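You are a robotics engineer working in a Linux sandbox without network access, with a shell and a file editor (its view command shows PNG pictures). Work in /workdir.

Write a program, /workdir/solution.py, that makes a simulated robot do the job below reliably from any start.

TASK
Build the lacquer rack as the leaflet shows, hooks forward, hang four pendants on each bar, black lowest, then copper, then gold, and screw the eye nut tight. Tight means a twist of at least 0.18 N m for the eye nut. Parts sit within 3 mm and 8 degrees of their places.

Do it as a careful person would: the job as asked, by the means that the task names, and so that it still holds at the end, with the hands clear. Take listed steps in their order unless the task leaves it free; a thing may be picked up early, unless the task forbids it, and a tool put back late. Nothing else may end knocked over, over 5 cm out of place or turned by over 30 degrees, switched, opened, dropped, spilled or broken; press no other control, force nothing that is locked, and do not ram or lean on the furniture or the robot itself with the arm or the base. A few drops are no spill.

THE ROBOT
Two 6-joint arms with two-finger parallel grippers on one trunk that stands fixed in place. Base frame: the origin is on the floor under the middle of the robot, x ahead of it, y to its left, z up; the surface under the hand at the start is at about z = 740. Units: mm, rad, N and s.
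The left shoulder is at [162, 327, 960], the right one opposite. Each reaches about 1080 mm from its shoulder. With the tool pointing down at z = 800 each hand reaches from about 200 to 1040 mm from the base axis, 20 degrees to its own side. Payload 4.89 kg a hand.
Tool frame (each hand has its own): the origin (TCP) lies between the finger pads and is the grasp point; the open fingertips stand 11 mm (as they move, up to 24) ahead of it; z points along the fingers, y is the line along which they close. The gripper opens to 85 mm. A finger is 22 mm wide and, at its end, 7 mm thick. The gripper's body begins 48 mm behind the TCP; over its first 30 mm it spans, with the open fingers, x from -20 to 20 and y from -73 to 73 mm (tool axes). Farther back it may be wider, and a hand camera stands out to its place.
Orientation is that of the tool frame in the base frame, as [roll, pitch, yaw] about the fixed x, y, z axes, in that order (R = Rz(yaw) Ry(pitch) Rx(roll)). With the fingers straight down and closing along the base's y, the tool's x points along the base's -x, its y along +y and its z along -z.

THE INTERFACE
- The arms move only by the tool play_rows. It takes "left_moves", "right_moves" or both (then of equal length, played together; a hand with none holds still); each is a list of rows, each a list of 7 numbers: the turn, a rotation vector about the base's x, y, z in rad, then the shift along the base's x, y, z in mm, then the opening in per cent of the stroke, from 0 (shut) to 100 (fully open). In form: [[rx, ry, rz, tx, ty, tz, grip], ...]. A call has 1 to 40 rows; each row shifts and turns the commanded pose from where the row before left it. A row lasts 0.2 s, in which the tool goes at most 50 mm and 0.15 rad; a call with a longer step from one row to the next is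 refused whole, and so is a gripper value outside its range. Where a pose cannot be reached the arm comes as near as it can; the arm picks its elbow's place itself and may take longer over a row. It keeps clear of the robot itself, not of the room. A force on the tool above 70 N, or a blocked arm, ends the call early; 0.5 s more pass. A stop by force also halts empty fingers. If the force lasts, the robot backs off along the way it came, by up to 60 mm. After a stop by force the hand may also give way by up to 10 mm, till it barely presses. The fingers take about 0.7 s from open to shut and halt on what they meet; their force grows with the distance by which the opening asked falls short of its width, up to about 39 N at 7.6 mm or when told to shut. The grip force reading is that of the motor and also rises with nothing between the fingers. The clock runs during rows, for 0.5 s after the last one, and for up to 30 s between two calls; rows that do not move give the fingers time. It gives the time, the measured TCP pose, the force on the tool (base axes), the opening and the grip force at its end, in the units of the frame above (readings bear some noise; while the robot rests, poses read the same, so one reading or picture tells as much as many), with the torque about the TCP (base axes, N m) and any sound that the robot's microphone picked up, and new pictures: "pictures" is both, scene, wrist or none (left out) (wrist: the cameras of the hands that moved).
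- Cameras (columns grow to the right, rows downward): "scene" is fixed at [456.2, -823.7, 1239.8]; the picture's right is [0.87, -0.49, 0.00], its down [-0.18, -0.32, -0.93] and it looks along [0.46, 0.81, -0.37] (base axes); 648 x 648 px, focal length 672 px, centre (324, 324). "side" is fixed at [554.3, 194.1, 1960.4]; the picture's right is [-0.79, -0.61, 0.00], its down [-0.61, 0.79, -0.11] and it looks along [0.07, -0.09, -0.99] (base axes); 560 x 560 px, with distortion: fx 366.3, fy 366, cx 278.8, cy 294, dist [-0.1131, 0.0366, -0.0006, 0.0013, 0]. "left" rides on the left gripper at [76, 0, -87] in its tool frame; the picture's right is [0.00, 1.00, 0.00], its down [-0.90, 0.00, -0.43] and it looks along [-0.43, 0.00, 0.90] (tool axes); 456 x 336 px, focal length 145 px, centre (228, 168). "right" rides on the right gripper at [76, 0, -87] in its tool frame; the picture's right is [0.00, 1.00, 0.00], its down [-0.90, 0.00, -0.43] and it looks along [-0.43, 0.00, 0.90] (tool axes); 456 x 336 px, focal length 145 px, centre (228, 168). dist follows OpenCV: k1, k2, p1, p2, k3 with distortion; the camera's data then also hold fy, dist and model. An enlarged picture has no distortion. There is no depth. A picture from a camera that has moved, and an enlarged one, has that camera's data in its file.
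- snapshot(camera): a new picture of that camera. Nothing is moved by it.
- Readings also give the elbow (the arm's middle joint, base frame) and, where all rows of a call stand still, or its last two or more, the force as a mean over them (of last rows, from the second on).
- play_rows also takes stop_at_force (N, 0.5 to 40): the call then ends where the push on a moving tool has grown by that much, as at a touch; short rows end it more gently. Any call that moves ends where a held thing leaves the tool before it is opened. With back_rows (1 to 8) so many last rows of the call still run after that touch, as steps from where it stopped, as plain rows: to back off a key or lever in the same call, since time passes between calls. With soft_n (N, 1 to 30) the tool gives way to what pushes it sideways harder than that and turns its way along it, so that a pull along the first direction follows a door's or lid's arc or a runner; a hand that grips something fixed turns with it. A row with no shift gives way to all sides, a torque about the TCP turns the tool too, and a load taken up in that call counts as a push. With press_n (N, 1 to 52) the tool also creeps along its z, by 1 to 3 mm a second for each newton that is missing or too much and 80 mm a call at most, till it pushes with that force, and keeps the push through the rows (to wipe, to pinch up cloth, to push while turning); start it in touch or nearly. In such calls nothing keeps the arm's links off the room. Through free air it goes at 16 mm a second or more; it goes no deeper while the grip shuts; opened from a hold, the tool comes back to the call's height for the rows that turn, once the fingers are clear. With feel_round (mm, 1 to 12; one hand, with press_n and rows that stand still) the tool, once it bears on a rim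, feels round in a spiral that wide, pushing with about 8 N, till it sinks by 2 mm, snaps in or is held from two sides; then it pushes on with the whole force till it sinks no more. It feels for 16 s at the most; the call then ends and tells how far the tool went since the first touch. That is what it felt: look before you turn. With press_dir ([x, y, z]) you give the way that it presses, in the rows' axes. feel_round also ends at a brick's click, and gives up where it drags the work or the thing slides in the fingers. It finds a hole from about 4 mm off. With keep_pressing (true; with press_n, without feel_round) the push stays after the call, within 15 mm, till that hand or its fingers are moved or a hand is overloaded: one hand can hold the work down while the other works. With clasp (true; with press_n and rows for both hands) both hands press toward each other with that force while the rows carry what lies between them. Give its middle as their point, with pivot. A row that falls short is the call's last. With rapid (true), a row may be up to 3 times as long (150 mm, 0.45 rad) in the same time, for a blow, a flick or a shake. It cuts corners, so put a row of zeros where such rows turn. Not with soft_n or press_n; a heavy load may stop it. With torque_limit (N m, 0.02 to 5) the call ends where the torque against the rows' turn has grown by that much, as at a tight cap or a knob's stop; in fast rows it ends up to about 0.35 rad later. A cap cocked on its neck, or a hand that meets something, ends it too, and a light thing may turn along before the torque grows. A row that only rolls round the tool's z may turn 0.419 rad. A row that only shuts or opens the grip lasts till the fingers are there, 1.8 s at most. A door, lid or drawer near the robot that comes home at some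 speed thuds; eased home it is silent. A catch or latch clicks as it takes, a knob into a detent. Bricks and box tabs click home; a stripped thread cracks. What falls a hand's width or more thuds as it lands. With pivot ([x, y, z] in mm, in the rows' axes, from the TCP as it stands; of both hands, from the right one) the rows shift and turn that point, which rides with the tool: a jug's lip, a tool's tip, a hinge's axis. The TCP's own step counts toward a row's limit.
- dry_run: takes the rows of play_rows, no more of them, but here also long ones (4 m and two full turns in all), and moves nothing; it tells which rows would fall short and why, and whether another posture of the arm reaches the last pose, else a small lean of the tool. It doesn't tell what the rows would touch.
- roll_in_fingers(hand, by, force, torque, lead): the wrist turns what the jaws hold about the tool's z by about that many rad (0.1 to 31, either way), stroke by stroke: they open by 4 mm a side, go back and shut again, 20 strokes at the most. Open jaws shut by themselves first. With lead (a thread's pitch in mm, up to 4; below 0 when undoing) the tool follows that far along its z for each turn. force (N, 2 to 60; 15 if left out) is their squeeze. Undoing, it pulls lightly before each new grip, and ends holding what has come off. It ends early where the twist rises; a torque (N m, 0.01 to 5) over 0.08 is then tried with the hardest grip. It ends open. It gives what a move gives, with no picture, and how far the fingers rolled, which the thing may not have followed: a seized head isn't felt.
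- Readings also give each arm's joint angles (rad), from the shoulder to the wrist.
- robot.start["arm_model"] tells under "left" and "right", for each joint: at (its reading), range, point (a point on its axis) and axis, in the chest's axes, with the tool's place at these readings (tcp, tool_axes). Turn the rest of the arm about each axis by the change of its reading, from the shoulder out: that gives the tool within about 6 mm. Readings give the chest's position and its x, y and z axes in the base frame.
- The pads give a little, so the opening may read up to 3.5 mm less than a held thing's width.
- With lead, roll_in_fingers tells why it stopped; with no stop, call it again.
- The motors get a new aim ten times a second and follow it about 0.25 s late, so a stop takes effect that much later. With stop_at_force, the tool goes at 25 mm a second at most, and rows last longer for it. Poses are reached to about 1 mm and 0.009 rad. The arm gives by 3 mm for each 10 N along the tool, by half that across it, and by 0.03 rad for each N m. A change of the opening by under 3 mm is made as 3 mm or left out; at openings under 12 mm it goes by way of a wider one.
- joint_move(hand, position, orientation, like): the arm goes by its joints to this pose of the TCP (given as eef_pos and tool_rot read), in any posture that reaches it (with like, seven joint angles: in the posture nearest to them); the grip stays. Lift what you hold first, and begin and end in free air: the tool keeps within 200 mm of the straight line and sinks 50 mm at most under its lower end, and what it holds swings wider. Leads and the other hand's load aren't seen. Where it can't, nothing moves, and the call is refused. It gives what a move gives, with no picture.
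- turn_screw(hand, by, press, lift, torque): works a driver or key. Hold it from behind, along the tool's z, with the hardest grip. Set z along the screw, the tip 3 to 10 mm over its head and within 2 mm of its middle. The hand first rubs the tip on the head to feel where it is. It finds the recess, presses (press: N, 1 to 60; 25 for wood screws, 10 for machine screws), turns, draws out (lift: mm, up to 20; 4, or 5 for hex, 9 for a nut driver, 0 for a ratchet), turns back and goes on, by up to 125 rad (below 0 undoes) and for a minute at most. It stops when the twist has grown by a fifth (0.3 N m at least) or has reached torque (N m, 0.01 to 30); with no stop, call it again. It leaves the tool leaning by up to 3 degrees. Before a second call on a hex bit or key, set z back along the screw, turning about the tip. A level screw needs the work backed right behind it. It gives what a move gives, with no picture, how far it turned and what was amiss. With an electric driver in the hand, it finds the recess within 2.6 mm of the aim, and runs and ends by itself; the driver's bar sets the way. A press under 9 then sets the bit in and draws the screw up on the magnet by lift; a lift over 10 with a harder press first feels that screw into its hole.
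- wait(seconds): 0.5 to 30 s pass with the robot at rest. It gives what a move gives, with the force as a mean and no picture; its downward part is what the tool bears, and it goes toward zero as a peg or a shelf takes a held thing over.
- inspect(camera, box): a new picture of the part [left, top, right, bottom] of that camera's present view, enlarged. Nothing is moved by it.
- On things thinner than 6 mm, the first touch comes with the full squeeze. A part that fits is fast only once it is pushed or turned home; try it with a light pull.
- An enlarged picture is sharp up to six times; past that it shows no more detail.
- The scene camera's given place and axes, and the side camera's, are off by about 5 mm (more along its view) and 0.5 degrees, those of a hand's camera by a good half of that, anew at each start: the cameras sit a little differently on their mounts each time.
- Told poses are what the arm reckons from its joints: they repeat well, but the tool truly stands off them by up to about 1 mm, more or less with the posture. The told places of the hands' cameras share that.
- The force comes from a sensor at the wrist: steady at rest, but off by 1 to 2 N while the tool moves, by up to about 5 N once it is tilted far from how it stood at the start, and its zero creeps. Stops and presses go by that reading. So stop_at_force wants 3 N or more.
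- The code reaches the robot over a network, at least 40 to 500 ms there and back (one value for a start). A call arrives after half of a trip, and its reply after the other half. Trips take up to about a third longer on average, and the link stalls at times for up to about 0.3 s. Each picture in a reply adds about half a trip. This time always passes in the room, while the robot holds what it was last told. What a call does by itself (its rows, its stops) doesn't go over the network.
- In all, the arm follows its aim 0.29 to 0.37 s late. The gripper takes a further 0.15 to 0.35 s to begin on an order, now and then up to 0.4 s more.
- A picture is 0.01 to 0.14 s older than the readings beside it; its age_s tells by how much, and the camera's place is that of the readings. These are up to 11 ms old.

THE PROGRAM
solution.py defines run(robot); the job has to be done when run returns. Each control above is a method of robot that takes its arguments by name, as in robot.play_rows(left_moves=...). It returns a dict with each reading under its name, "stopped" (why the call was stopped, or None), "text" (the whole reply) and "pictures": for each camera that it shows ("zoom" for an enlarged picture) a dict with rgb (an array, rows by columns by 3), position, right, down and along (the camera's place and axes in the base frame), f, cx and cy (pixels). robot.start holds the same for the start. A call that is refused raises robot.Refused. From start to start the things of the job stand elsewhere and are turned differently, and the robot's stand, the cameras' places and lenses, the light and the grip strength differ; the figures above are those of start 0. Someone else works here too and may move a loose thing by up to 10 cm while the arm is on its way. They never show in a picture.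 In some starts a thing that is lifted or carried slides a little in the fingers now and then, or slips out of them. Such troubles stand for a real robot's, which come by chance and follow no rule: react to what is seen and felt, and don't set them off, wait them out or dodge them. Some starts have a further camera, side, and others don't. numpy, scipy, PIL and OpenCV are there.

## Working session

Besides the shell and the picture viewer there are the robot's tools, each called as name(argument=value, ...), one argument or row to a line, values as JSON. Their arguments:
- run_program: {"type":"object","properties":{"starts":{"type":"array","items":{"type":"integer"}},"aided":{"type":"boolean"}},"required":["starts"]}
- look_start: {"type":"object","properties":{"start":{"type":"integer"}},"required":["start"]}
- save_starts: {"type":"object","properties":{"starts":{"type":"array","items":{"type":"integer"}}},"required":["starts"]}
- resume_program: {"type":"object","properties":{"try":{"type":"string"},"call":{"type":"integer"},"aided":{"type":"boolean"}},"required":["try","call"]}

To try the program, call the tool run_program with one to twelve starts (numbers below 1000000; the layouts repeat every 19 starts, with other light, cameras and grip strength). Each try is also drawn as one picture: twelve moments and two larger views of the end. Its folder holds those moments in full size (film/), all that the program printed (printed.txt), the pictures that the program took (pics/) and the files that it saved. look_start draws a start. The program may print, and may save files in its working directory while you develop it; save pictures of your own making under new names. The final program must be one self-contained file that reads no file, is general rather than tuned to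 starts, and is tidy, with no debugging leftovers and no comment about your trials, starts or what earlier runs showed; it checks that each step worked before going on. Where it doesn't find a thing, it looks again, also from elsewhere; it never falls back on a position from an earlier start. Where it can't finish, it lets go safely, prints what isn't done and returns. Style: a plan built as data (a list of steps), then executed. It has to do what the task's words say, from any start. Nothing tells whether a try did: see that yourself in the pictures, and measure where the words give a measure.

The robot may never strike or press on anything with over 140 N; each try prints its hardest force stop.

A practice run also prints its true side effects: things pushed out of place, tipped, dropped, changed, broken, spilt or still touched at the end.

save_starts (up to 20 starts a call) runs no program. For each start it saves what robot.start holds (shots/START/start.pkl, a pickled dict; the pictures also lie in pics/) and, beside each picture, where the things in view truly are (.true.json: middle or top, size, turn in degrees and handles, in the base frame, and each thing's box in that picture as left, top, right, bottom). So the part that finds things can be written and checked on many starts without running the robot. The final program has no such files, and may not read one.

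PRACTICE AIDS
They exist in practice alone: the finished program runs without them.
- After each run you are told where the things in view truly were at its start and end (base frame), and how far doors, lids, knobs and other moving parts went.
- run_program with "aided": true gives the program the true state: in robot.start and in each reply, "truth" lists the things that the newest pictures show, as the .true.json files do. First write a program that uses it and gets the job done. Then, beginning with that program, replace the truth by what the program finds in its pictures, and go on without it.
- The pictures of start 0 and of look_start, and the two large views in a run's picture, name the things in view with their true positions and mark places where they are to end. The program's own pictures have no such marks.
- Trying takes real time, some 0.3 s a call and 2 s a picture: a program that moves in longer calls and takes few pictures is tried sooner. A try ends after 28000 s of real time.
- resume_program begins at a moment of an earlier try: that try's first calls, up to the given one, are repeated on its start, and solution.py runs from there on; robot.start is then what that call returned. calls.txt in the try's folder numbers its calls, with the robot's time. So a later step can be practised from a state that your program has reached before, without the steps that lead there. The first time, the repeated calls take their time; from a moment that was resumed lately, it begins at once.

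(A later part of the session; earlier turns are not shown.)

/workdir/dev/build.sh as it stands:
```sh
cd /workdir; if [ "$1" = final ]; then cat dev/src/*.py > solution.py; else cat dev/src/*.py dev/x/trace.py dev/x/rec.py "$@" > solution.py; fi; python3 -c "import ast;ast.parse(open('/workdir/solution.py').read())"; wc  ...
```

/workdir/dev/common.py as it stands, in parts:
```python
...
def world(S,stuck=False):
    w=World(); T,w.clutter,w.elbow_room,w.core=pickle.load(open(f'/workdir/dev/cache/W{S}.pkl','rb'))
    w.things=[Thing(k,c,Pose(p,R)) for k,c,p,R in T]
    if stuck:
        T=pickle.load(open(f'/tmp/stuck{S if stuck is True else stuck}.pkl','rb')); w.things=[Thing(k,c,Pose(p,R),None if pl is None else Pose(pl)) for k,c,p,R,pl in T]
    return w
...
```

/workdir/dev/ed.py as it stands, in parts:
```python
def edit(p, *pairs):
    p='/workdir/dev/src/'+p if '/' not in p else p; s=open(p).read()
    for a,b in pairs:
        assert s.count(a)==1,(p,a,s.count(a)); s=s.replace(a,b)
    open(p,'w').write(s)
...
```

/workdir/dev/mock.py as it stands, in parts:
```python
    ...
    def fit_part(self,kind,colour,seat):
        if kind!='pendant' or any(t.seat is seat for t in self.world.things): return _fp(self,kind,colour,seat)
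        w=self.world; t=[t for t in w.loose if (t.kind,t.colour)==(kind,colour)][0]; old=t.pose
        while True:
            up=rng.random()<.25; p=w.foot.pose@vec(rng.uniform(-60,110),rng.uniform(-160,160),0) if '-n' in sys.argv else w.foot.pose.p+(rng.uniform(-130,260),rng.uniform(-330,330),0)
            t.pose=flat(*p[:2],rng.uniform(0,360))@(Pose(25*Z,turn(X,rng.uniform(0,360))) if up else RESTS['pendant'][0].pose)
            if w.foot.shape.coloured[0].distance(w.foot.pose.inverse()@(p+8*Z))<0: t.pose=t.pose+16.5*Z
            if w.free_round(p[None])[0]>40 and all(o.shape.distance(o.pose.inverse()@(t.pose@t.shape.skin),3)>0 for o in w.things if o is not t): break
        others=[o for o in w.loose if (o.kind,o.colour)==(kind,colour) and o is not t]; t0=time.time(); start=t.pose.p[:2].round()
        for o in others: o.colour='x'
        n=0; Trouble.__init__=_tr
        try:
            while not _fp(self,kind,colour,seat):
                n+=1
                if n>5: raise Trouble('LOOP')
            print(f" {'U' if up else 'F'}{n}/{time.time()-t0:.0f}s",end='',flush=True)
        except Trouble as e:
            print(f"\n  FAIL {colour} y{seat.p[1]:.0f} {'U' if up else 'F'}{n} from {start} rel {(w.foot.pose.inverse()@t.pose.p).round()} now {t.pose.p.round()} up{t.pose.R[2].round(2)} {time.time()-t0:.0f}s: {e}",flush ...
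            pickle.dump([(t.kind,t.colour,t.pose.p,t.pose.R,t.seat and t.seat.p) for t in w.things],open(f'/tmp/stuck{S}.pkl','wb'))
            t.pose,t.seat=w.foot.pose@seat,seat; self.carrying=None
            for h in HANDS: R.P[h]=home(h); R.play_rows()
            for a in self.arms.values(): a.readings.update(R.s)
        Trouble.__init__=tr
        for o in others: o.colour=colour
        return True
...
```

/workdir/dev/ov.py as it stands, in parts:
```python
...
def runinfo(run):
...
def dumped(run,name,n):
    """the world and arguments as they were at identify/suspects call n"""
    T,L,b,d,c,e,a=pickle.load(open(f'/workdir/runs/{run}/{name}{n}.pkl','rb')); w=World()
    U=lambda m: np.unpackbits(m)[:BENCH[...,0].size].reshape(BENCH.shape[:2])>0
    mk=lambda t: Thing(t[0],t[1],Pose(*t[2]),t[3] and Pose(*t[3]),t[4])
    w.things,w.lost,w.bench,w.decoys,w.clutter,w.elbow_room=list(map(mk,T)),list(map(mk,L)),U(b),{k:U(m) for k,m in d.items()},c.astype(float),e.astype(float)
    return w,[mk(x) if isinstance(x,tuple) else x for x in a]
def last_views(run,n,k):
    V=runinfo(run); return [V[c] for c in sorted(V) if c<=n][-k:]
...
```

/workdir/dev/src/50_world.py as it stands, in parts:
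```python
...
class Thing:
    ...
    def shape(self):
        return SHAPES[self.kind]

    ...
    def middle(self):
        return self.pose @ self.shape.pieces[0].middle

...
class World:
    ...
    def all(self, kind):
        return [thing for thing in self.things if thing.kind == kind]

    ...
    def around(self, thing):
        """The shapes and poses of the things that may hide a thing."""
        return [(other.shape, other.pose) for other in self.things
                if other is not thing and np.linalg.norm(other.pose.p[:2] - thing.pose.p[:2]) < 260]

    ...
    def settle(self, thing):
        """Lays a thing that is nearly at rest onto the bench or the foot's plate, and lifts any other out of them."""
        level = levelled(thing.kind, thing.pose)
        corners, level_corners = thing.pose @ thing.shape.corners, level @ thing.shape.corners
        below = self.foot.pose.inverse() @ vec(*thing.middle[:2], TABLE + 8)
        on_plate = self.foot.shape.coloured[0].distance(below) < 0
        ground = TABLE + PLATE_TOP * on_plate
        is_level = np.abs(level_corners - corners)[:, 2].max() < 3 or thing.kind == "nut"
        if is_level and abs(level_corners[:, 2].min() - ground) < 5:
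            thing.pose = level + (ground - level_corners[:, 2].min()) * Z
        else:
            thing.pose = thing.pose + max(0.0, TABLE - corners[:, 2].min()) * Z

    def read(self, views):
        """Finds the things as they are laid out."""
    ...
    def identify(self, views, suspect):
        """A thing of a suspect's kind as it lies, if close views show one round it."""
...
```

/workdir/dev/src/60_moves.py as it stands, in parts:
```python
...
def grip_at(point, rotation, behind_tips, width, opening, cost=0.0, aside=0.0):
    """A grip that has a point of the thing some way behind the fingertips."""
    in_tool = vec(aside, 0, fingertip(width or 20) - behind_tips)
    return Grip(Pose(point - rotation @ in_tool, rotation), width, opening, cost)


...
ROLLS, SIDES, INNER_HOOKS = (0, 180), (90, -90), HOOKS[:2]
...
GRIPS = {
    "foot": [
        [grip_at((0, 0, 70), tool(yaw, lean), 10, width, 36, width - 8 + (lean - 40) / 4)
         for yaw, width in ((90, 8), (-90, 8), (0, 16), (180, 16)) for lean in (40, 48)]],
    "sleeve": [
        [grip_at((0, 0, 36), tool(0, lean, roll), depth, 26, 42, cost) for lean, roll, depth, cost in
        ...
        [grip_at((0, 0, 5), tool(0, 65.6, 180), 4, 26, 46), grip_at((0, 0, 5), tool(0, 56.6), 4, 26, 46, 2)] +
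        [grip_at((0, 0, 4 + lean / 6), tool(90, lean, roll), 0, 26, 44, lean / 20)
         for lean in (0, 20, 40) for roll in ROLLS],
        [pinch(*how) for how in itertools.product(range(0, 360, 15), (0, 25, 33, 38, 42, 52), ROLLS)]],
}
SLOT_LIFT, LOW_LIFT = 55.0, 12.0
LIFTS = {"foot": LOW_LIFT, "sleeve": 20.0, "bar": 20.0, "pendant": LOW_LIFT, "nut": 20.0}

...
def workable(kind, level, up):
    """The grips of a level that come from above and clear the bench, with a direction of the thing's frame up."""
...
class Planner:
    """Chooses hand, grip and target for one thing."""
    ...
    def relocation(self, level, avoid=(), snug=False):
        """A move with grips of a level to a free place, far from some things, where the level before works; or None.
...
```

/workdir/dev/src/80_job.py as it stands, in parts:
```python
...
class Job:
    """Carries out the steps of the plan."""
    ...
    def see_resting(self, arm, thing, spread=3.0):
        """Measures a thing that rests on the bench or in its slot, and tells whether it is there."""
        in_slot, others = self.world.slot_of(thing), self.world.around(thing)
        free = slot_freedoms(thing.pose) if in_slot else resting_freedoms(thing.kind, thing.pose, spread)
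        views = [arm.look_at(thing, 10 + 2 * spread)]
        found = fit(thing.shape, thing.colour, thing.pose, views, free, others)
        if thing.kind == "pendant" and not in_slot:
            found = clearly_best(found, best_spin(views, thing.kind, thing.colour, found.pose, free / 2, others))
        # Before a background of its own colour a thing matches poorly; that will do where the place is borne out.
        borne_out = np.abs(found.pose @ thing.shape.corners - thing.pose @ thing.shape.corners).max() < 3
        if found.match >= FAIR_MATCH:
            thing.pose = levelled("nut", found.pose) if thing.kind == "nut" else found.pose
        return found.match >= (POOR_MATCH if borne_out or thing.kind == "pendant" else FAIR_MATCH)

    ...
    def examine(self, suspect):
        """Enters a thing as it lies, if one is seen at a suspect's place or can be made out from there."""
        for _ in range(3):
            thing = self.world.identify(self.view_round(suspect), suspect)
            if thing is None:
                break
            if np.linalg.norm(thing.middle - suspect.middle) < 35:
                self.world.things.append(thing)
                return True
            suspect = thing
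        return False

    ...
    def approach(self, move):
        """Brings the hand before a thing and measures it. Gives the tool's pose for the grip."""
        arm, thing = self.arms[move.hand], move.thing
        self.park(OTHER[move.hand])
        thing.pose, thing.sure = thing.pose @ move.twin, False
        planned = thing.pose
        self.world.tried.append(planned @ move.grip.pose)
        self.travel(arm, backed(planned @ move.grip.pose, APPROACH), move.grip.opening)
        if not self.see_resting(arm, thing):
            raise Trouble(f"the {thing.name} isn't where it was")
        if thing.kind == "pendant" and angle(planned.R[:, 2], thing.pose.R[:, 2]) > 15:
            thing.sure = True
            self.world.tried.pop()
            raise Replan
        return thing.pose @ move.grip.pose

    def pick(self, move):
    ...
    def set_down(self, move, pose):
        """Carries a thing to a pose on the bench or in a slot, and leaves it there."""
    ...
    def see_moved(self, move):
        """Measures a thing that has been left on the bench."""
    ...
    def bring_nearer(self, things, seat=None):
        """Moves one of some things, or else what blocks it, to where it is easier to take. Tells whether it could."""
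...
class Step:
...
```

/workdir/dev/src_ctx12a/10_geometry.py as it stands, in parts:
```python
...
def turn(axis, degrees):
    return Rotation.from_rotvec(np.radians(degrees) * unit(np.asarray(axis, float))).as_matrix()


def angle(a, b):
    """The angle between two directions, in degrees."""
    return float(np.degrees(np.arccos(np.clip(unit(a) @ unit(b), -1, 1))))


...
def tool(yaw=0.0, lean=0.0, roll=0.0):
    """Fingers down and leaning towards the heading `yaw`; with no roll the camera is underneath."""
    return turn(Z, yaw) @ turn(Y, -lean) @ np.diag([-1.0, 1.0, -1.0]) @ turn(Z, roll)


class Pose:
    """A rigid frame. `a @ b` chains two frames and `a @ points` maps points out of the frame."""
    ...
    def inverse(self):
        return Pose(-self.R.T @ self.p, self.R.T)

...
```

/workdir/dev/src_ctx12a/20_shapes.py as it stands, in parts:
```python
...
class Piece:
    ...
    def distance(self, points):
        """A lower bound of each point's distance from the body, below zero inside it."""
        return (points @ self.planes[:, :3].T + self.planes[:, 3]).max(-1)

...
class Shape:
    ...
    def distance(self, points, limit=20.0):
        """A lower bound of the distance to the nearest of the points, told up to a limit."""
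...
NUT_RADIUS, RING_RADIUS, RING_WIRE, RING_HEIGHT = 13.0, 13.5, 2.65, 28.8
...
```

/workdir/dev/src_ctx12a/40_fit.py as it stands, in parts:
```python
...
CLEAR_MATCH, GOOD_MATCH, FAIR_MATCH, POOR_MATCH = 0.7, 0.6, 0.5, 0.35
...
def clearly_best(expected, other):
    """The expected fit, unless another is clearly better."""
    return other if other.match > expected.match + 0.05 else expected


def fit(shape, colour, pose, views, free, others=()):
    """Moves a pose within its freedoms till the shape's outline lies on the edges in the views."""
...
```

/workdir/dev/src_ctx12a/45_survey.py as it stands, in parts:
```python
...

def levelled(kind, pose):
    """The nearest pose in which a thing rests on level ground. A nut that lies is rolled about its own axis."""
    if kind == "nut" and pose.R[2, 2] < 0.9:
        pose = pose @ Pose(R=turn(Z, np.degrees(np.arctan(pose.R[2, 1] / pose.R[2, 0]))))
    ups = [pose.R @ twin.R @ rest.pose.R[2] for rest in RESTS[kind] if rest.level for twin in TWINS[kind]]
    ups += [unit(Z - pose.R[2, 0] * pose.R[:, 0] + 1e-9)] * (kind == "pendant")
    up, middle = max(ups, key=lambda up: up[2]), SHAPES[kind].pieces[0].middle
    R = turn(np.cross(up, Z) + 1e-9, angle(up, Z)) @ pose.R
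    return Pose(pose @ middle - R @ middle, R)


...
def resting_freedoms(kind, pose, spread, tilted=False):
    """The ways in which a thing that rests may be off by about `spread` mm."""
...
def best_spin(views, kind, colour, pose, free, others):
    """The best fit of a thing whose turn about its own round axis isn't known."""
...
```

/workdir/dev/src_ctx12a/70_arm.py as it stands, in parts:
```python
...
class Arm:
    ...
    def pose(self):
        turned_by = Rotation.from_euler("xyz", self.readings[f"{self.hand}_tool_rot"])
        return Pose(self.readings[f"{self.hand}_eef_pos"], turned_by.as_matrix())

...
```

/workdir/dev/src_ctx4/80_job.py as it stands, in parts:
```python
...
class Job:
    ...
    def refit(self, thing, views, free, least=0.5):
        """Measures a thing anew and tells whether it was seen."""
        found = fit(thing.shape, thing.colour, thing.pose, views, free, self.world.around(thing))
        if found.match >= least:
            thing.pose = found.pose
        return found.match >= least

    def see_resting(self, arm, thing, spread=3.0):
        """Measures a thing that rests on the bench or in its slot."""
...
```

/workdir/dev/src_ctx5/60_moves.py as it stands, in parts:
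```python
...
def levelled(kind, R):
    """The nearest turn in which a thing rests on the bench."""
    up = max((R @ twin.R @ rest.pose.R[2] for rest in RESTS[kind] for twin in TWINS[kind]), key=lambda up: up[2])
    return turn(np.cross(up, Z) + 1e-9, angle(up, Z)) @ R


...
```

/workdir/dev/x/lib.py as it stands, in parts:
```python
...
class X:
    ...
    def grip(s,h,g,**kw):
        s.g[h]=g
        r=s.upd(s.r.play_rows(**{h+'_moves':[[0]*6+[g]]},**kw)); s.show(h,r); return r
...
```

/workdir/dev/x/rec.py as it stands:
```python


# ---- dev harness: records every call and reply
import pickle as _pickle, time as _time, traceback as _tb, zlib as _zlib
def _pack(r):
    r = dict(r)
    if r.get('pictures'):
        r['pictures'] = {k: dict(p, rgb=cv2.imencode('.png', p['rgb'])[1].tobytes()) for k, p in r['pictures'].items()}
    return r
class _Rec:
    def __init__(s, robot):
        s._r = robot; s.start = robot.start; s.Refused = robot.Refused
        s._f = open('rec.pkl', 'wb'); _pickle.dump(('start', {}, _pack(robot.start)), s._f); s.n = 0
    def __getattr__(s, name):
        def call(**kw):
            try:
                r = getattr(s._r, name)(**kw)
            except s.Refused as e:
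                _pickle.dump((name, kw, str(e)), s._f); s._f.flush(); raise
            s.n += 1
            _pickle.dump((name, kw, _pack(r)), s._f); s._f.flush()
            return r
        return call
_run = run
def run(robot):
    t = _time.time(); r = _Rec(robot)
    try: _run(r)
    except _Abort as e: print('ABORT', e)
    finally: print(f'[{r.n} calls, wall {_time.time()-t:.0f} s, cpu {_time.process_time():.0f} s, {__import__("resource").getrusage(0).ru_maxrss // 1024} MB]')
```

View /workdir/dev/v/m1.png

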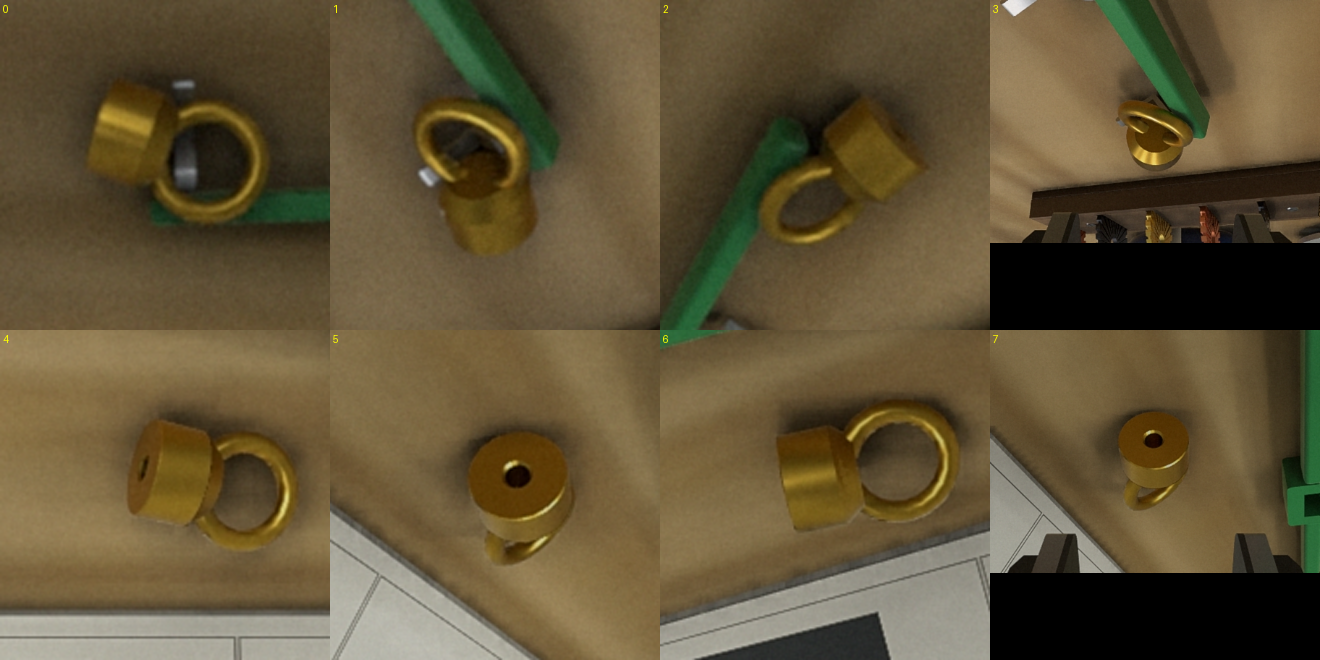

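```bash
cd /workdir; export OMP_NUM_THREADS=1 OPENBLAS_NUM_THREADS=1; python3 - <<'E'
exec(open('/workdir/dev/ed.py').read())
edit('80_job.py',
('''        # Before a background of its own colour a thing matches poorly; that will do where the place is borne out.
        borne_out = np.abs(found.pose @ thing.shape.corners - thing.pose @ thing.shape.corners).max() < 3
''','''        if thing.kind == "nut" and found.match < GOOD_MATCH:
            propped = resting_freedoms("nut", thing.pose, spread, tilted=True)
            found = clearly_best(found, best_spin(views, "nut", thing.colour, thing.pose, propped, others))
        # Before a background of its own colour a thing matches poorly; that will do where the place is borne out.
        borne_out = np.linalg.norm(replace(thing, pose=found.pose).middle - thing.middle) < 4
'''))
edit('60_moves.py',
('''        [grip_at((0, 0, 4 + lean / 6), tool(90, lean, roll), 0, 26, 44, lean / 20)
         for lean in (0, 20, 40) for roll in ROLLS],
''','''        [grip_at((0, 0, 4 + lean / 6), tool(90, lean, roll), 0, 26, 44, lean / 20)
         for lean in (0, 20, 40) for roll in ROLLS] +
        [grip_at((0, 0, height), tool(yaw, lean, roll), depth, width, width + 15, 5 + lean / 20)
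         for yaw, height, depth, width in ((90, 40, 8, 5.3), (0, RING_HEIGHT, 6, 32))
         for lean in (0, 20, 40) for roll in ROLLS],
'''))
E
cat > /tmp/b2.py <<'E'
exec(open('/workdir/dev/ov.py').read())
for run,ns in (('030_start69',(114,162)),('030_start106',(77,117,157,197,238))):
  for n in ns:
    V=last_views(run,n,3); w,(s,)=dumped(run,'identify',n); t=w.identify(V,s)
    c=[c for c in sorted(runinfo(run)) if c>n]
    for c in c[:1] if (run,n)!=('030_start69',162) else [175]:
        views=[runinfo(run)[c]]; o=w.around(t)
        f=fit(t.shape,t.colour,t.pose,views,resting_freedoms('nut',t.pose,3),o)
        g=clearly_best(f,best_spin(views,'nut','gold',t.pose,resting_freedoms('nut',t.pose,3,True),o))
        l=replace(t,pose=levelled('nut',g.pose))
        print(run,n,c,t.middle.round(1),t.pose.R[:,2].round(2),f'{f.match:.2f} -> {g.match:.2f}',g.pose.R[2].round(2),l.middle.round(1),l.pose.R[:,2].round(2))
E
python3 /tmp/b2.py; grep -n "def clearly_best" -A8 dev/src/40_fit.py;  grep -n "^def tool" -A8 dev/src/*.py
```

```text
030_start69 114 117 [761.6 -60.7 753.9] [ 0.31  0.9  -0.32] 0.20 -> 0.31 [ 0.13  0.93 -0.34] [762.3 -59.2 750.1] [ 0.3   0.9  -0.32]
030_start69 162 175 [762.4 -60.9 753.9] [ 0.27  0.91 -0.32] 0.13 -> 0.41 [ 0.13  0.93 -0.36] [759.2 -61.3 750.3] [ 0.26  0.91 -0.32]
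030_start106 77 79 [940.4 -80.  753.9] [ 0.37  0.87 -0.32] 0.49 -> 0.77 [-0.79 -0.6  -0.13] [940.7 -80.6 753.1] [ 0.33  0.89 -0.32]
030_start106 117 119 [939.9 -79.8 753.9] [ 0.37  0.87 -0.32] 0.48 -> 0.80 [ 0.78  0.61 -0.17] [938.9 -80.8 754.7] [ 0.35  0.88 -0.32]
030_start106 157 159 [939.4 -79.4 753.9] [ 0.38  0.87 -0.32] 0.46 -> 0.78 [-0.78 -0.6  -0.16] [941.2 -80.5 755.3] [ 0.32  0.89 -0.32]
030_start106 197 200 [939.7 -79.7 753.9] [ 0.37  0.87 -0.32] 0.49 -> 0.74 [ 0.8   0.58 -0.15] [940.  -79.2 755.7] [ 0.32  0.89 -0.32]
030_start106 238 240 [939.7 -79.6 753.9] [ 0.38  0.87 -0.32] 0.47 -> 0.80 [ 0.78  0.61 -0.17] [938.8 -80.7 754.9] [ 0.35  0.88 -0.32]
70:def clearly_best(expected, other):
71-    """The expected fit, unless another is clearly better."""
72-    return other if other.match > expected.match + 0.05 else expected
73-
74-
75-def fit(shape, colour, pose, views, free, others=()):
76-    """Moves a pose within its freedoms till the shape's outline lies on the edges in the views."""
77-    start, offset, result = pose, np.zeros(len(free)), Fit(pose)
78-    for scale in (1.0, 0.45, 0.2, 0.08, 0, 0):
dev/src/10_geometry.py:35:def tool(yaw=0.0, lean=0.0, roll=0.0):
dev/src/10_geometry.py-36-    """Fingers down and leaning towards the heading `yaw`; with no roll the camera is underneath."""
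dev/src/10_geometry.py-37-    return turn(Z, yaw) @ turn(Y, -lean) @ np.diag([-1.0, 1.0, -1.0]) @ turn(Z, roll)
dev/src/10_geometry.py-38-
dev/src/10_geometry.py-39-
dev/src/10_geometry.py-40-class Pose:
dev/src/10_geometry.py-41-    """A rigid frame. `a @ b` chains two frames and `a @ points` maps points out of the frame."""
dev/src/10_geometry.py-42-
dev/src/10_geometry.py-43-    def __init__(self, p=(0, 0, 0), R=None):
```

```bash
cd /workdir; export OMP_NUM_THREADS=1 OPENBLAS_NUM_THREADS=1; python3 - <<'E'
exec(open('/workdir/dev/ed.py').read())
edit('80_job.py',
('''            propped = resting_freedoms("nut", thing.pose, spread, tilted=True)
            found = clearly_best(found, best_spin(views, "nut", thing.colour, thing.pose, propped, others))
''','''            free = resting_freedoms("nut", thing.pose, spread, tilted=thing.pose.R[2, 2] < 0.9)
            for rolled in (thing.pose @ Pose(R=turn(Z, roll)) for roll in (0, -35, 35)):
                found = clearly_best(found, fit(thing.shape, thing.colour, rolled, views, free, others))
'''),
('''            thing.pose = levelled("nut", found.pose) if thing.kind == "nut" else found.pose
''','''            thing.pose = found.pose
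            if thing.kind == "nut":
                self.world.settle(thing)
'''),
('''        if thing.kind == "pendant" and angle(planned.R[:, 2], thing.pose.R[:, 2]) > 15:
''','''        if max(angle(was, now) for was, now in zip(planned.R.T, thing.pose.R.T)) > 15:
'''))
edit('45_survey.py',
('''def levelled(kind, pose):
    """The nearest pose in which a thing rests on level ground. A nut that lies is rolled about its own axis."""
    if kind == "nut" and pose.R[2, 2] < 0.9:
        pose = pose @ Pose(R=turn(Z, np.degrees(np.arctan(pose.R[2, 1] / pose.R[2, 0]))))
''','''def unrolled(kind, pose):
    """The pose that the grips refer to: that of a nut that lies is rolled about its own axis till the ring is level."""
    if kind == "nut" and pose.R[2, 2] < 0.9:
        return pose @ Pose(R=turn(Z, np.degrees(np.arctan(pose.R[2, 1] / pose.R[2, 0]))))
    return pose


def levelled(kind, pose):
    """The nearest pose in which a thing rests on level ground."""
    pose = unrolled(kind, pose)
'''))
edit('50_world.py',
('''        level = levelled(thing.kind, thing.pose)
        corners,''','''        thing.pose, level = unrolled(thing.kind, thing.pose), levelled(thing.kind, thing.pose)
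        corners,'''),
('''.max() < 3 or thing.kind == "nut"
''','''.max() < (10 if thing.kind == "nut" else 3)
'''))
E
cat > /tmp/b2.py <<'E'
exec(open('/workdir/dev/ov.py').read())
class A:
    def __init__(s,v): s.v=v
    def look_at(s,*a): return s.v
for run,ns in (('030_start69',(114,162)),('030_start106',(77,117,157,197,238))):
  for n in ns:
    V=last_views(run,n,3); w,(s,)=dumped(run,'identify',n); t=w.identify(V,s)
    c=[c for c in sorted(runinfo(run)) if c>n]
    for c in c[:1] if (run,n)!=('030_start69',162) else [175]:
        j=Job.__new__(Job); j.world=w; p=t.pose
        r=j.see_resting(A(runinfo(run)[c]),t)
        print(run,n,c,(p@t.shape.pieces[0].middle).round(1),p.R[2].round(2),r,t.middle.round(1),t.pose.R[2].round(2),max(angle(a,b) for a,b in zip(p.R.T,t.pose.R.T)).round())
        w.things.append(t); m=Planner(w,t).relocation(1) or Planner(w,t).relocation(2); print('    ',m and (m.hand,m.grip.width,round(m.score),m.target.p.round()))
E
python3 /tmp/b2.py;  cat dev/src/*.py | awk 'length>120'
```

```text
Traceback (most recent call last):
  File "/tmp/b2.py", line 12, in <module>
    print(run,n,c,(p@t.shape.pieces[0].middle).round(1),p.R[2].round(2),r,t.middle.round(1),t.pose.R[2].round(2),max(angle(a,b) for a,b in zip(p.R.T,t.pose.R.T)).round())
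                                                                                                                 ^^^^^^^^^^^^^^^^^^^^^^^^^^^^^^^^^^^^^^^^^^^^^^^^^^^^^^
AttributeError: 'float' object has no attribute 'round'
```

```bash
cd /workdir; export OMP_NUM_THREADS=1 OPENBLAS_NUM_THREADS=1; sed -i 's/max(angle(a,b) for a,b in zip(p.R.T,t.pose.R.T)).round()/round(max(angle(a,b) for a,b in zip(p.R.T,t.pose.R.T)))/; s/j.world=w; p=t.pose/j.world=w; p=t.pose; w.core=w.clutter/' /tmp/b2.py; python3 /tmp/b2.py
```

```text
030_start69 114 117 [761.6 -60.7 754.2] [ 0.99 -0.    0.12] True [762.3 -60.  754.1] [0.99 0.   0.11] 2
     ('right', 26, 12, array([770., -60., 745.]))
030_start69 162 175 [762.4 -60.9 753.8] [0.99 0.   0.1 ] True [760.2 -59.8 754.3] [ 0.98 -0.    0.18] 7
     ('right', None, 3, array([860., -60., 757.]))
030_start106 77 79 [940.4 -80.  753.9] [-0.95  0.   -0.32] True [940.8 -80.6 753.9] [-0.95  0.   -0.32] 2
     ('right', None, 11, array([ 710., -120.,  757.]))
030_start106 117 119 [939.9 -79.8 753.9] [ 0.95 -0.   -0.32] True [939.  -80.7 753.9] [ 0.95 -0.   -0.32] 1
     None
030_start106 157 159 [939.4 -79.4 753.9] [-0.95  0.   -0.32] True [941.  -80.5 753.9] [-0.95  0.   -0.32] 3
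     None
030_start106 197 200 [939.7 -79.7 753.9] [-0.95  0.   -0.32] True [940.1 -79.5 753.9] [-0.95  0.   -0.32] 2
     None
030_start106 238 240 [939.7 -79.6 753.9] [ 0.95 -0.   -0.32] True [939.  -80.6 753.9] [ 0.95 -0.   -0.32] 2
     None
```

```bash
cd /workdir; export OMP_NUM_THREADS=1 OPENBLAS_NUM_THREADS=1; KINDS=nut REP=10 SEED=5 timeout 560 python3 dev/mock.py 9 11 5 -k 2>&1 | cut -c1-420
```

```text
9: foot yaw 71 site [480. -70.] n1:0/1s n0:2/2s n0:2/2s n1:1/1s n1:1/1s n0:1/2s n1:0/0s n0:2/2s n1:0/0s n0:2/2s n1:0/1s n0:2/2s n1:0/0s n0:1/2s n0:2/2s n1:1/1s n1:0/0s n1:0/0s n1:0/1s n1:0/0s n1:0/1s n1:0/0s n0:1/1s n0:1/2s n1:1/1s n1:0/0s n0:1/1s n0:1/1s n0:2/2s n1:0/1sThe rack is built.
   [738 calls, sim 8312 s, cpu 59 s]
11: foot yaw -176 site [570. -21.] n1:0/0s n0:2/2s n1:0/1s n1:0/1s n1:0/0s n0:1/1s n1:0/0s n0:1/1s n1:0/0s n0:2/2s n1:1/1s n1:0/0s n0:2/2s n1:0/1s n0:2/2s n1:0/0s n1:0/1s n0:1/1s n0:2/2s n0:2/2s n0:2/2s n0:2/3s n1:0/1s n0:2/2s n1:0/1s n1:0/0s n1:1/1s n1:0/0s n1:0/1s n1:1/1sThe rack is built.
   [744 calls, sim 8306 s, cpu 53 s]
5: foot yaw 180 site [520.  30.] n0:1/1s n0:2/2s n0:2/2s n0:1/1s n1:0/0s n1:0/1s n0:2/2s n0:2/3s n0:2/3s n0:2/2s n0:2/2s n0:2/2s n0:2/3s n1:1/1s n0:2/2s n1:0/1s n1:0/0s n1:1/1s n0:2/2s n1:0/1s n0:2/2s n0:2/2s n1:0/0s n1:0/0s n0:1/1s n1:0/1s n1:1/1s n0:2/2s n1:1/1s n0:2/2sThe rack is built.
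   [836 calls, sim 8589 s, cpu 74 s]
```

```bash
cd /workdir; export OMP_NUM_THREADS=1 OPENBLAS_NUM_THREADS=1; python3 - <<'E'
s=open('dev/mock.py').read()
old="for o in w.things if o is not t): break\n            others=[o for o in w.loose if o.kind==kind and o is not t]"
new="for o in w.things if o is not t) and (not os.environ.get('TIGHT') or 2<min(o.shape.distance(o.pose.inverse()@sk,15) for o in w.things if o is not t)<12 and k==(kind=='nut' and rep%2)): break\n            others=[o for o in w.loose if o.kind==kind and o is not t]"
assert old in s; open('dev/mock.py','w').write(s.replace(old,new))
E
(TIGHT=1 REP=5 SEED=1 python3 dev/mock.py 9 11 5 0 12 -k > /tmp/k1.txt 2>&1 &); sleep 570; cut -c1-330 /tmp/k1.txt
```

```text
9: foot yaw 71 site [480. -70.] s0:1/2s s0:0/2s (tight route) s0:0/1s s0:0/2s s0:0/2s b0:0/0s b0:0/0s b0:1/1s b0:0/0s b0:1/1s s0:0/2s s0:0/2s s0:0/2s s0:0/2s s0:0/2s b0:0/1s b0:1/2s b0:0/1s b0:0/1s b0:1/2s s0:0/1s s0:0/1s s0:0/1s s0:0/1s s0:0/1s b0:0/1s b0:0/0s b0:0/0s b0:0/0s b0:0/0s n0:2/2s n1:0/1s n0:1/1s n1:1/1s n0:2/2s n1:1
   [881 calls, sim 5834 s, cpu 82 s]
11: foot yaw -176 site [570. -21.] s0:0/2s s0:0/1s s0:0/2s s0:1/2s s0:0/2s b0:0/0s b0:1/1s b0:1/1s b0:1/1s b0:0/0s s0:0/1s s0:0/2s s0:0/2s s0:0/2s s0:0/2s b0:0/0s b0:1/1s b0:1/1s b0:1/1s b0:0/0s s0:0/2s s0:0/1s s0:0/1s s0:0/1s s0:0/1s b0:1/1s b0:1/1s (tight route) b0:0/0s b0:0/1s b0:0/0s n0:1/1s n1:1/1s n0:1/1s n1:1/1s n0:2/2s n
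  FAIL 11n196 rest0 n0 from [ 596. -117.  756.] yaw -59 now [ 596. -117.  756.] up[-0.95  0.   -0.32] 1s: no grip on the nut is free
 n1:0/0s n0:2/2s n1:1/1s n0:2/2s n1:1/1s n0:2/2s
  FAIL 11n1913 rest1 n0 from [ 579. -159.  740.] yaw -159 now [ 579. -159.  740.] up[0. 0. 1.] 0s: no grip on the nut is free
 n0:2/2sThe rack is built.
   [865 calls, sim 5358 s, cpu 73 s]
5: foot yaw 180 site [520.  30.] s0:0/2s s0:0/2s s0:0/2s s0:0/2s s0:0/1s b0:1/1s b0:0/0s b0:1/1s b0:0/1s b0:1/1s s0:0/2s s0:0/2s s0:0/2s s0:0/2s (tight route) s0:0/2s b0:0/0s b0:0/1s b0:0/0s b0:0/1s b0:0/0s s0:0/1s (tight route) s0:0/1s s0:0/1s s0:0/2s s0:0/1s b0:0/1s b0:1/1s
  FAIL 5b142 rest0 n0 from [574. 130. 740.] yaw -69 now [574. 130. 740.] up[0. 0. 1.] 0s: no grip on the bar is free
 b0:0/1s b0:0/1s n0:2/3s n1:1/1s n0:2/2s n1:1/1s n0:2/2s n1:1/1s n0:2/2s n1:0/0s n0:1/1s n1:0/0s n0:2/2s n1:1/1s n0:2/2s n1:1/1s n0:2/2sThe rack is built.
   [859 calls, sim 5798 s, cpu 83 s]
0: foot yaw 174 site [619. -20.] s0:0/2s s0:0/2s s0:0/2s s0:0/0s s0:0/1s b0:1/1s b0:0/1s b0:0/1s b0:0/0s b0:0/0s s0:0/2s s0:0/1s s0:0/1s s0:0/1s s0:0/1s b0:0/0s b0:1/1s b0:1/1s b0:1/1s (tight route) (felt route)
  NOROUTE right 22 [(array([ 609., -158.,  788.]), array([ 20.,  35., 150.]), np.float64(2.2), 'hand=2.6'), (array([ 644.,  -10., 1016.]), array([-40.,   4., -96.]), np.float64(13.9), 'hand=13.9')]

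  FAIL 0b84 rest0 n0 from [ 599. -152.  740.] yaw 150 now [ 599. -152.  740.] up[0. 0. 1.] 0s: there is no free way for the right hand
 s0:0/1s s0:0/1s s0:0/1s s0:0/1s s0:0/1s b0:1/1s b0:0/0s b0:1/1s b0:1/1s b0:0/0s n0:2/2s n1:1/1s n0:2/2s n1:0/1s n0:2/1s n1:1/1s n0:2/2s n1:1/1s n0:2/2s n1:1/1s n0:2/2s n1:1/1s n0:2/2s n1:1/1s n0:2/2sThe rack is built.
   [940 calls, sim 5973 s, cpu 75 s]
12: foot yaw -15 site [481.  31.] s0:0/2s s0:0/2s s0:0/2s s0:0/2s s0:0/2s b0:1/1s b0:0/1s b0:0/1s b0:1/1s b0:0/0s s0:0/2s s0:0/2s s0:0/2s s0:0/2s s0:0/2s b0:1/2s b0:1/1s b0:1/1s
  FAIL 12b83 rest0 n0 from [656. 287. 740.] yaw 24 now [656. 287. 740.] up[0. 0. 1.] 0s: no grip on the bar is free
 b0:0/0s s0:0/1s s0:0/1s s0:0/1s s0:0/2s s0:0/2s b0:1/1s b0:0/0s b0:1/1s b0:0/1s (tight route) b0:0/0s n0:2/2s n1:1/1s n0:2/2s n1:1/1s n0:2/3s n1:0/0s n0:2/2s n1:1/1s n0:1/1s n1:1/1s n0:1/1s n1:1/1s n0:2/2s n1:1/1s n0:2/2sThe rack is built.
   [890 calls, sim 5899 s, cpu 85 s]
```

```bash
cd /workdir; cat > dev/x/ring.py <<'E'


# ---- dev: tries the ring grips on the standing nut
def _rings(job):
    level = list(GRIPS["nut"][1])
    for width, leans in ((5.3, (0,)), (32, (0,)), (5.3, (40,)), (32, (40,)), (32, (20,))):
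        nut = job.world.all("nut")[0]
        while nut.pose.R[2, 2] < 0.9:
            job.bring_nearer([nut]); nut = job.world.all("nut")[0]
        GRIPS["nut"][1] = [g for g in level if g.width == width and round(angle(g.pose.R[:, 2], -Z)) in leans]
        workable.cache_clear()
        try:
            move = Planner(job.world, nut).relocation(1, [nut])
            if move:
                job.pick(move); job.set_down(move, move.target); job.see_moved(move)
                nut = job.world.all("nut")[0]
                print(width, leans, 'target', move.target.p.round(), 'now', nut.pose.p.round(), nut.pose.R[2].round(2))
            else: print(width, leans, 'no move')
        finally:
            GRIPS["nut"][1] = level; workable.cache_clear()
    return True
_plan = make_plan
def make_plan():
    return _plan()[:5] + [Step("rings", _rings), Step("hands clear", Job.withdraw)]
E
bash dev/build.sh dev/x/ring.py
```

```text
2360 solution.py
```

run_program(
  starts=[9,5,12],
)

```text
start 9: the program ran to its end; ended at 472 s after 168 calls; force stops 0; side effects: none; picture: runs/031_start9/film.png
truly, at the start (base frame, mm): rack foot middle [724.0, -50.0, 859.0], turned 161.0 degrees; spacer sleeve middle [843.0, 206.0, 767.0], turned 28.0 degrees; hook bar middle [508.0, -57.0, 748.0], turned -104.0 degrees; black fan pendant middle [655.0, 135.0, 770.0], turned -90.0 degrees; black fan pendant middle [691.0, -275.0, 770.0], turned -90.0 degrees; black fan pendant middle [763.0, 135.0, 770.0], turned -90.0 degrees; black fan pendant middle [799.0, -275.0, 770.0], turned -90.0 degrees; spacer sleeve middle [624.0, 209.0, 767.0], turned 173.0 degrees; hook bar middle [861.0, -70.0, 748.0], turned -90.0 degrees; copper fan pendant middle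 [655.0, -275.0, 770.0], turned -90.0 degrees; copper fan pendant middle [727.0, 135.0, 770.0], turned -90.0 degrees; copper fan pendant middle [763.0, -275.0, 770.0], turned -90.0 degrees; copper fan pendant middle [835.0, 135.0, 770.0], turned -90.0 degrees; spacer sleeve middle [952.0, -326.0, 767.0], turned 153.0 degrees; hook bar middle [924.0, -70.0, 748.0], turned -90.0 degrees; gold fan pendant middle [691.0, 135.0, 770.0], turned -90.0 degrees
truly, at the end (base frame, mm): rack foot middle [487.0, -49.0, 859.0], turned 161.0 degrees; spacer sleeve middle [843.0, 206.0, 767.0], turned 28.0 degrees; hook bar middle [489.0, -303.0, 748.0], turned -74.0 degrees; black fan pendant middle [655.0, 135.0, 770.0], turned -90.0 degrees; black fan pendant middle [691.0, -275.0, 770.0], turned -90.0 degrees; black fan pendant middle [763.0, 135.0, 770.0], turned -90.0 degrees; black fan pendant middle [799.0, -275.0, 770.0], turned -90.0 degrees; spacer sleeve middle [624.0, 209.0, 767.0], turned 173.0 degrees; hook bar middle [861.0, -70.0, 748.0], turned -90.0 degrees; copper fan pendant middle [655.0, -275.0, 770.0], turned -90.0 degrees; copper fan pendant middle [727.0, 135.0, 770.0], turned -90.0 degrees; copper fan pendant middle [763.0, -275.0, 770.0], turned -90.0 degrees; copper fan pendant middle [835.0, 135.0, 770.0], turned -90.0 degrees; spacer sleeve middle [952.0, -326.0, 767.0], turned 153.0 degrees; hook bar middle [755.0, -82.0, 748.0], turned -120.0 degrees; gold fan pendant middle [691.0, 135.0, 770.0], turned -90.0 degrees
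5.3 (0,) target [710. -60. 740.] now [709. -60. 740.] [ 0. -0.  1.]
32 (0,) target [560.  90. 740.] now [560.  89. 740.] [0. 0. 1.]
5.3 (40,) target [500. 240. 740.] now [501. 240. 740.] [0. 0. 1.]
32 (40,) target [560.  90. 740.] now [560.  91. 740.] [-0. -0.  1.]
32 (20,) target [500. 240. 740.] now [500. 240. 740.] [-0.  0.  1.]
The rack is built.
[168 calls, wall 414 s, cpu 106 s, 280 MB]

start 5: the program ran to its end; ended at 555 s after 168 calls; force stops 0; side effects: none; picture: runs/031_start5/film.png
truly, at the start (base frame, mm): rack foot middle [755.0, 30.0, 859.0], turned -90.0 degrees; spacer sleeve middle [760.0, 154.0, 767.0], turned -113.0 degrees; hook bar middle [563.0, 74.0, 748.0], turned -54.0 degrees; black fan pendant middle [655.0, 235.0, 770.0], turned -90.0 degrees; black fan pendant middle [691.0, -175.0, 770.0], turned -90.0 degrees; black fan pendant middle [763.0, 235.0, 770.0], turned -90.0 degrees; black fan pendant middle [799.0, -175.0, 770.0], turned -90.0 degrees; spacer sleeve middle [794.0, 331.0, 767.0], turned -136.0 degrees; hook bar middle [861.0, 30.0, 748.0], turned -90.0 degrees; copper fan pendant middle [655.0, -175.0, 770.0], turned -90.0 degrees; copper fan pendant middle [727.0, 235.0, 770.0], turned -90.0 degrees; copper fan pendant middle [763.0, -175.0, 770.0], turned -90.0 degrees; copper fan pendant middle [835.0, 235.0, 770.0], turned -90.0 degrees; spacer sleeve middle [699.0, -103.0, 767.0], turned 139.0 degrees; hook bar middle [924.0, 30.0, 748.0], turned -90.0 degrees; gold fan pendant middle [691.0, 235.0, 770.0], turned -90.0 degrees
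truly, at the end (base frame, mm): rack foot middle [497.0, 30.0, 859.0], turned -90.0 degrees; spacer sleeve middle [760.0, 154.0, 767.0], turned -113.0 degrees; hook bar middle [561.0, 349.0, 748.0], turned 6.0 degrees; black fan pendant middle [655.0, 235.0, 770.0], turned -90.0 degrees; black fan pendant middle [691.0, -175.0, 770.0], turned -90.0 degrees; black fan pendant middle [763.0, 235.0, 770.0], turned -90.0 degrees; black fan pendant middle [799.0, -175.0, 770.0], turned -90.0 degrees; spacer sleeve middle [794.0, 331.0, 767.0], turned -136.0 degrees; hook bar middle [861.0, 30.0, 748.0], turned -90.0 degrees; copper fan pendant middle [655.0, -175.0, 770.0], turned -90.0 degrees; copper fan pendant middle [727.0, 235.0, 770.0], turned -90.0 degrees; copper fan pendant middle [763.0, -175.0, 770.0], turned -90.0 degrees; copper fan pendant middle [835.0, 235.0, 770.0], turned -90.0 degrees; spacer sleeve middle [699.0, -103.0, 767.0], turned 139.0 degrees; hook bar middle [717.0, 12.0, 748.0], turned 149.0 degrees; gold fan pendant middle [691.0, 235.0, 770.0], turned -90.0 degrees
5.3 (0,) target [ 500. -420.  740.] now [ 500. -420.  740.] [ 0. -0.  1.]
32 (0,) target [ 560. -270.  740.] now [ 559. -270.  740.] [ 0. -0.  1.]
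5.3 (40,) target [ 500. -420.  740.] now [ 500. -419.  740.] [-0. -0.  1.]
32 (40,) target [ 560. -270.  740.] now [ 561. -270.  740.] [0. 0. 1.]
32 (20,) target [ 500. -420.  740.] now [ 500. -420.  740.] [0. 0. 1.]
The rack is built.
[168 calls, wall 459 s, cpu 112 s, 280 MB]

start 12: the program ran to its end; ended at 540 s after 175 calls; force stops 0; side effects: none; picture: runs/031_start12/film.png
truly, at the start (base frame, mm): rack foot middle [724.0, 61.0, 859.0], turned 75.0 degrees; spacer sleeve middle [978.0, 286.0, 767.0], turned 135.0 degrees; hook bar middle [551.0, 4.0, 748.0], turned 84.0 degrees; black fan pendant middle [655.0, 235.0, 770.0], turned -90.0 degrees; black fan pendant middle [691.0, -175.0, 770.0], turned -90.0 degrees; black fan pendant middle [763.0, 235.0, 770.0], turned -90.0 degrees; black fan pendant middle [799.0, -175.0, 770.0], turned -90.0 degrees; spacer sleeve middle [911.0, 206.0, 767.0], turned 69.0 degrees; hook bar middle [849.0, 3.0, 748.0], turned -86.0 degrees; copper fan pendant middle [655.0, -175.0, 770.0], turned -90.0 degrees; copper fan pendant middle [727.0, 235.0, 770.0], turned -90.0 degrees; copper fan pendant middle [763.0, -175.0, 770.0], turned -90.0 degrees; copper fan pendant middle [835.0, 235.0, 770.0], turned -90.0 degrees; spacer sleeve middle [713.0, -234.0, 767.0], turned -177.0 degrees; hook bar middle [922.0, 31.0, 748.0], turned -90.0 degrees; gold fan pendant middle [691.0, 235.0, 770.0], turned -90.0 degrees
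truly, at the end (base frame, mm): rack foot middle [505.0, 22.0, 859.0], turned 75.0 degrees; spacer sleeve middle [978.0, 286.0, 767.0], turned 135.0 degrees; hook bar middle [536.0, 289.0, 748.0], turned 24.0 degrees; black fan pendant middle [655.0, 235.0, 770.0], turned -90.0 degrees; black fan pendant middle [691.0, -175.0, 770.0], turned -90.0 degrees; black fan pendant middle [763.0, 235.0, 770.0], turned -90.0 degrees; black fan pendant middle [799.0, -175.0, 770.0], turned -90.0 degrees; spacer sleeve middle [911.0, 206.0, 767.0], turned 69.0 degrees; hook bar middle [849.0, 3.0, 748.0], turned -86.0 degrees; copper fan pendant middle [655.0, -175.0, 770.0], turned -90.0 degrees; copper fan pendant middle [727.0, 235.0, 770.0], turned -90.0 degrees; copper fan pendant middle [763.0, -175.0, 770.0], turned -90.0 degrees; copper fan pendant middle [835.0, 235.0, 770.0], turned -90.0 degrees; spacer sleeve middle [713.0, -234.0, 767.0], turned -177.0 degrees; hook bar middle [699.0, 35.0, 748.0], turned -120.0 degrees; gold fan pendant middle [691.0, 235.0, 770.0], turned -90.0 degrees
5.3 (0,) target [680. 120. 740.] now [680. 120. 740.] [-0.  0.  1.]
32 (0,) target [770. -30. 740.] now [770. -30. 740.] [-0.  0.  1.]
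5.3 (40,) target [680. 120. 740.] now [680. 118. 740.] [0. 0. 1.]
32 (40,) target [770. -30. 740.] now [770. -29. 740.] [ 0. -0.  1.]
32 (20,) target [680. 120. 740.] now [680. 120. 740.] [-0. -0.  1.]
The rack is built.
[175 calls, wall 465 s, cpu 122 s, 282 MB]
```

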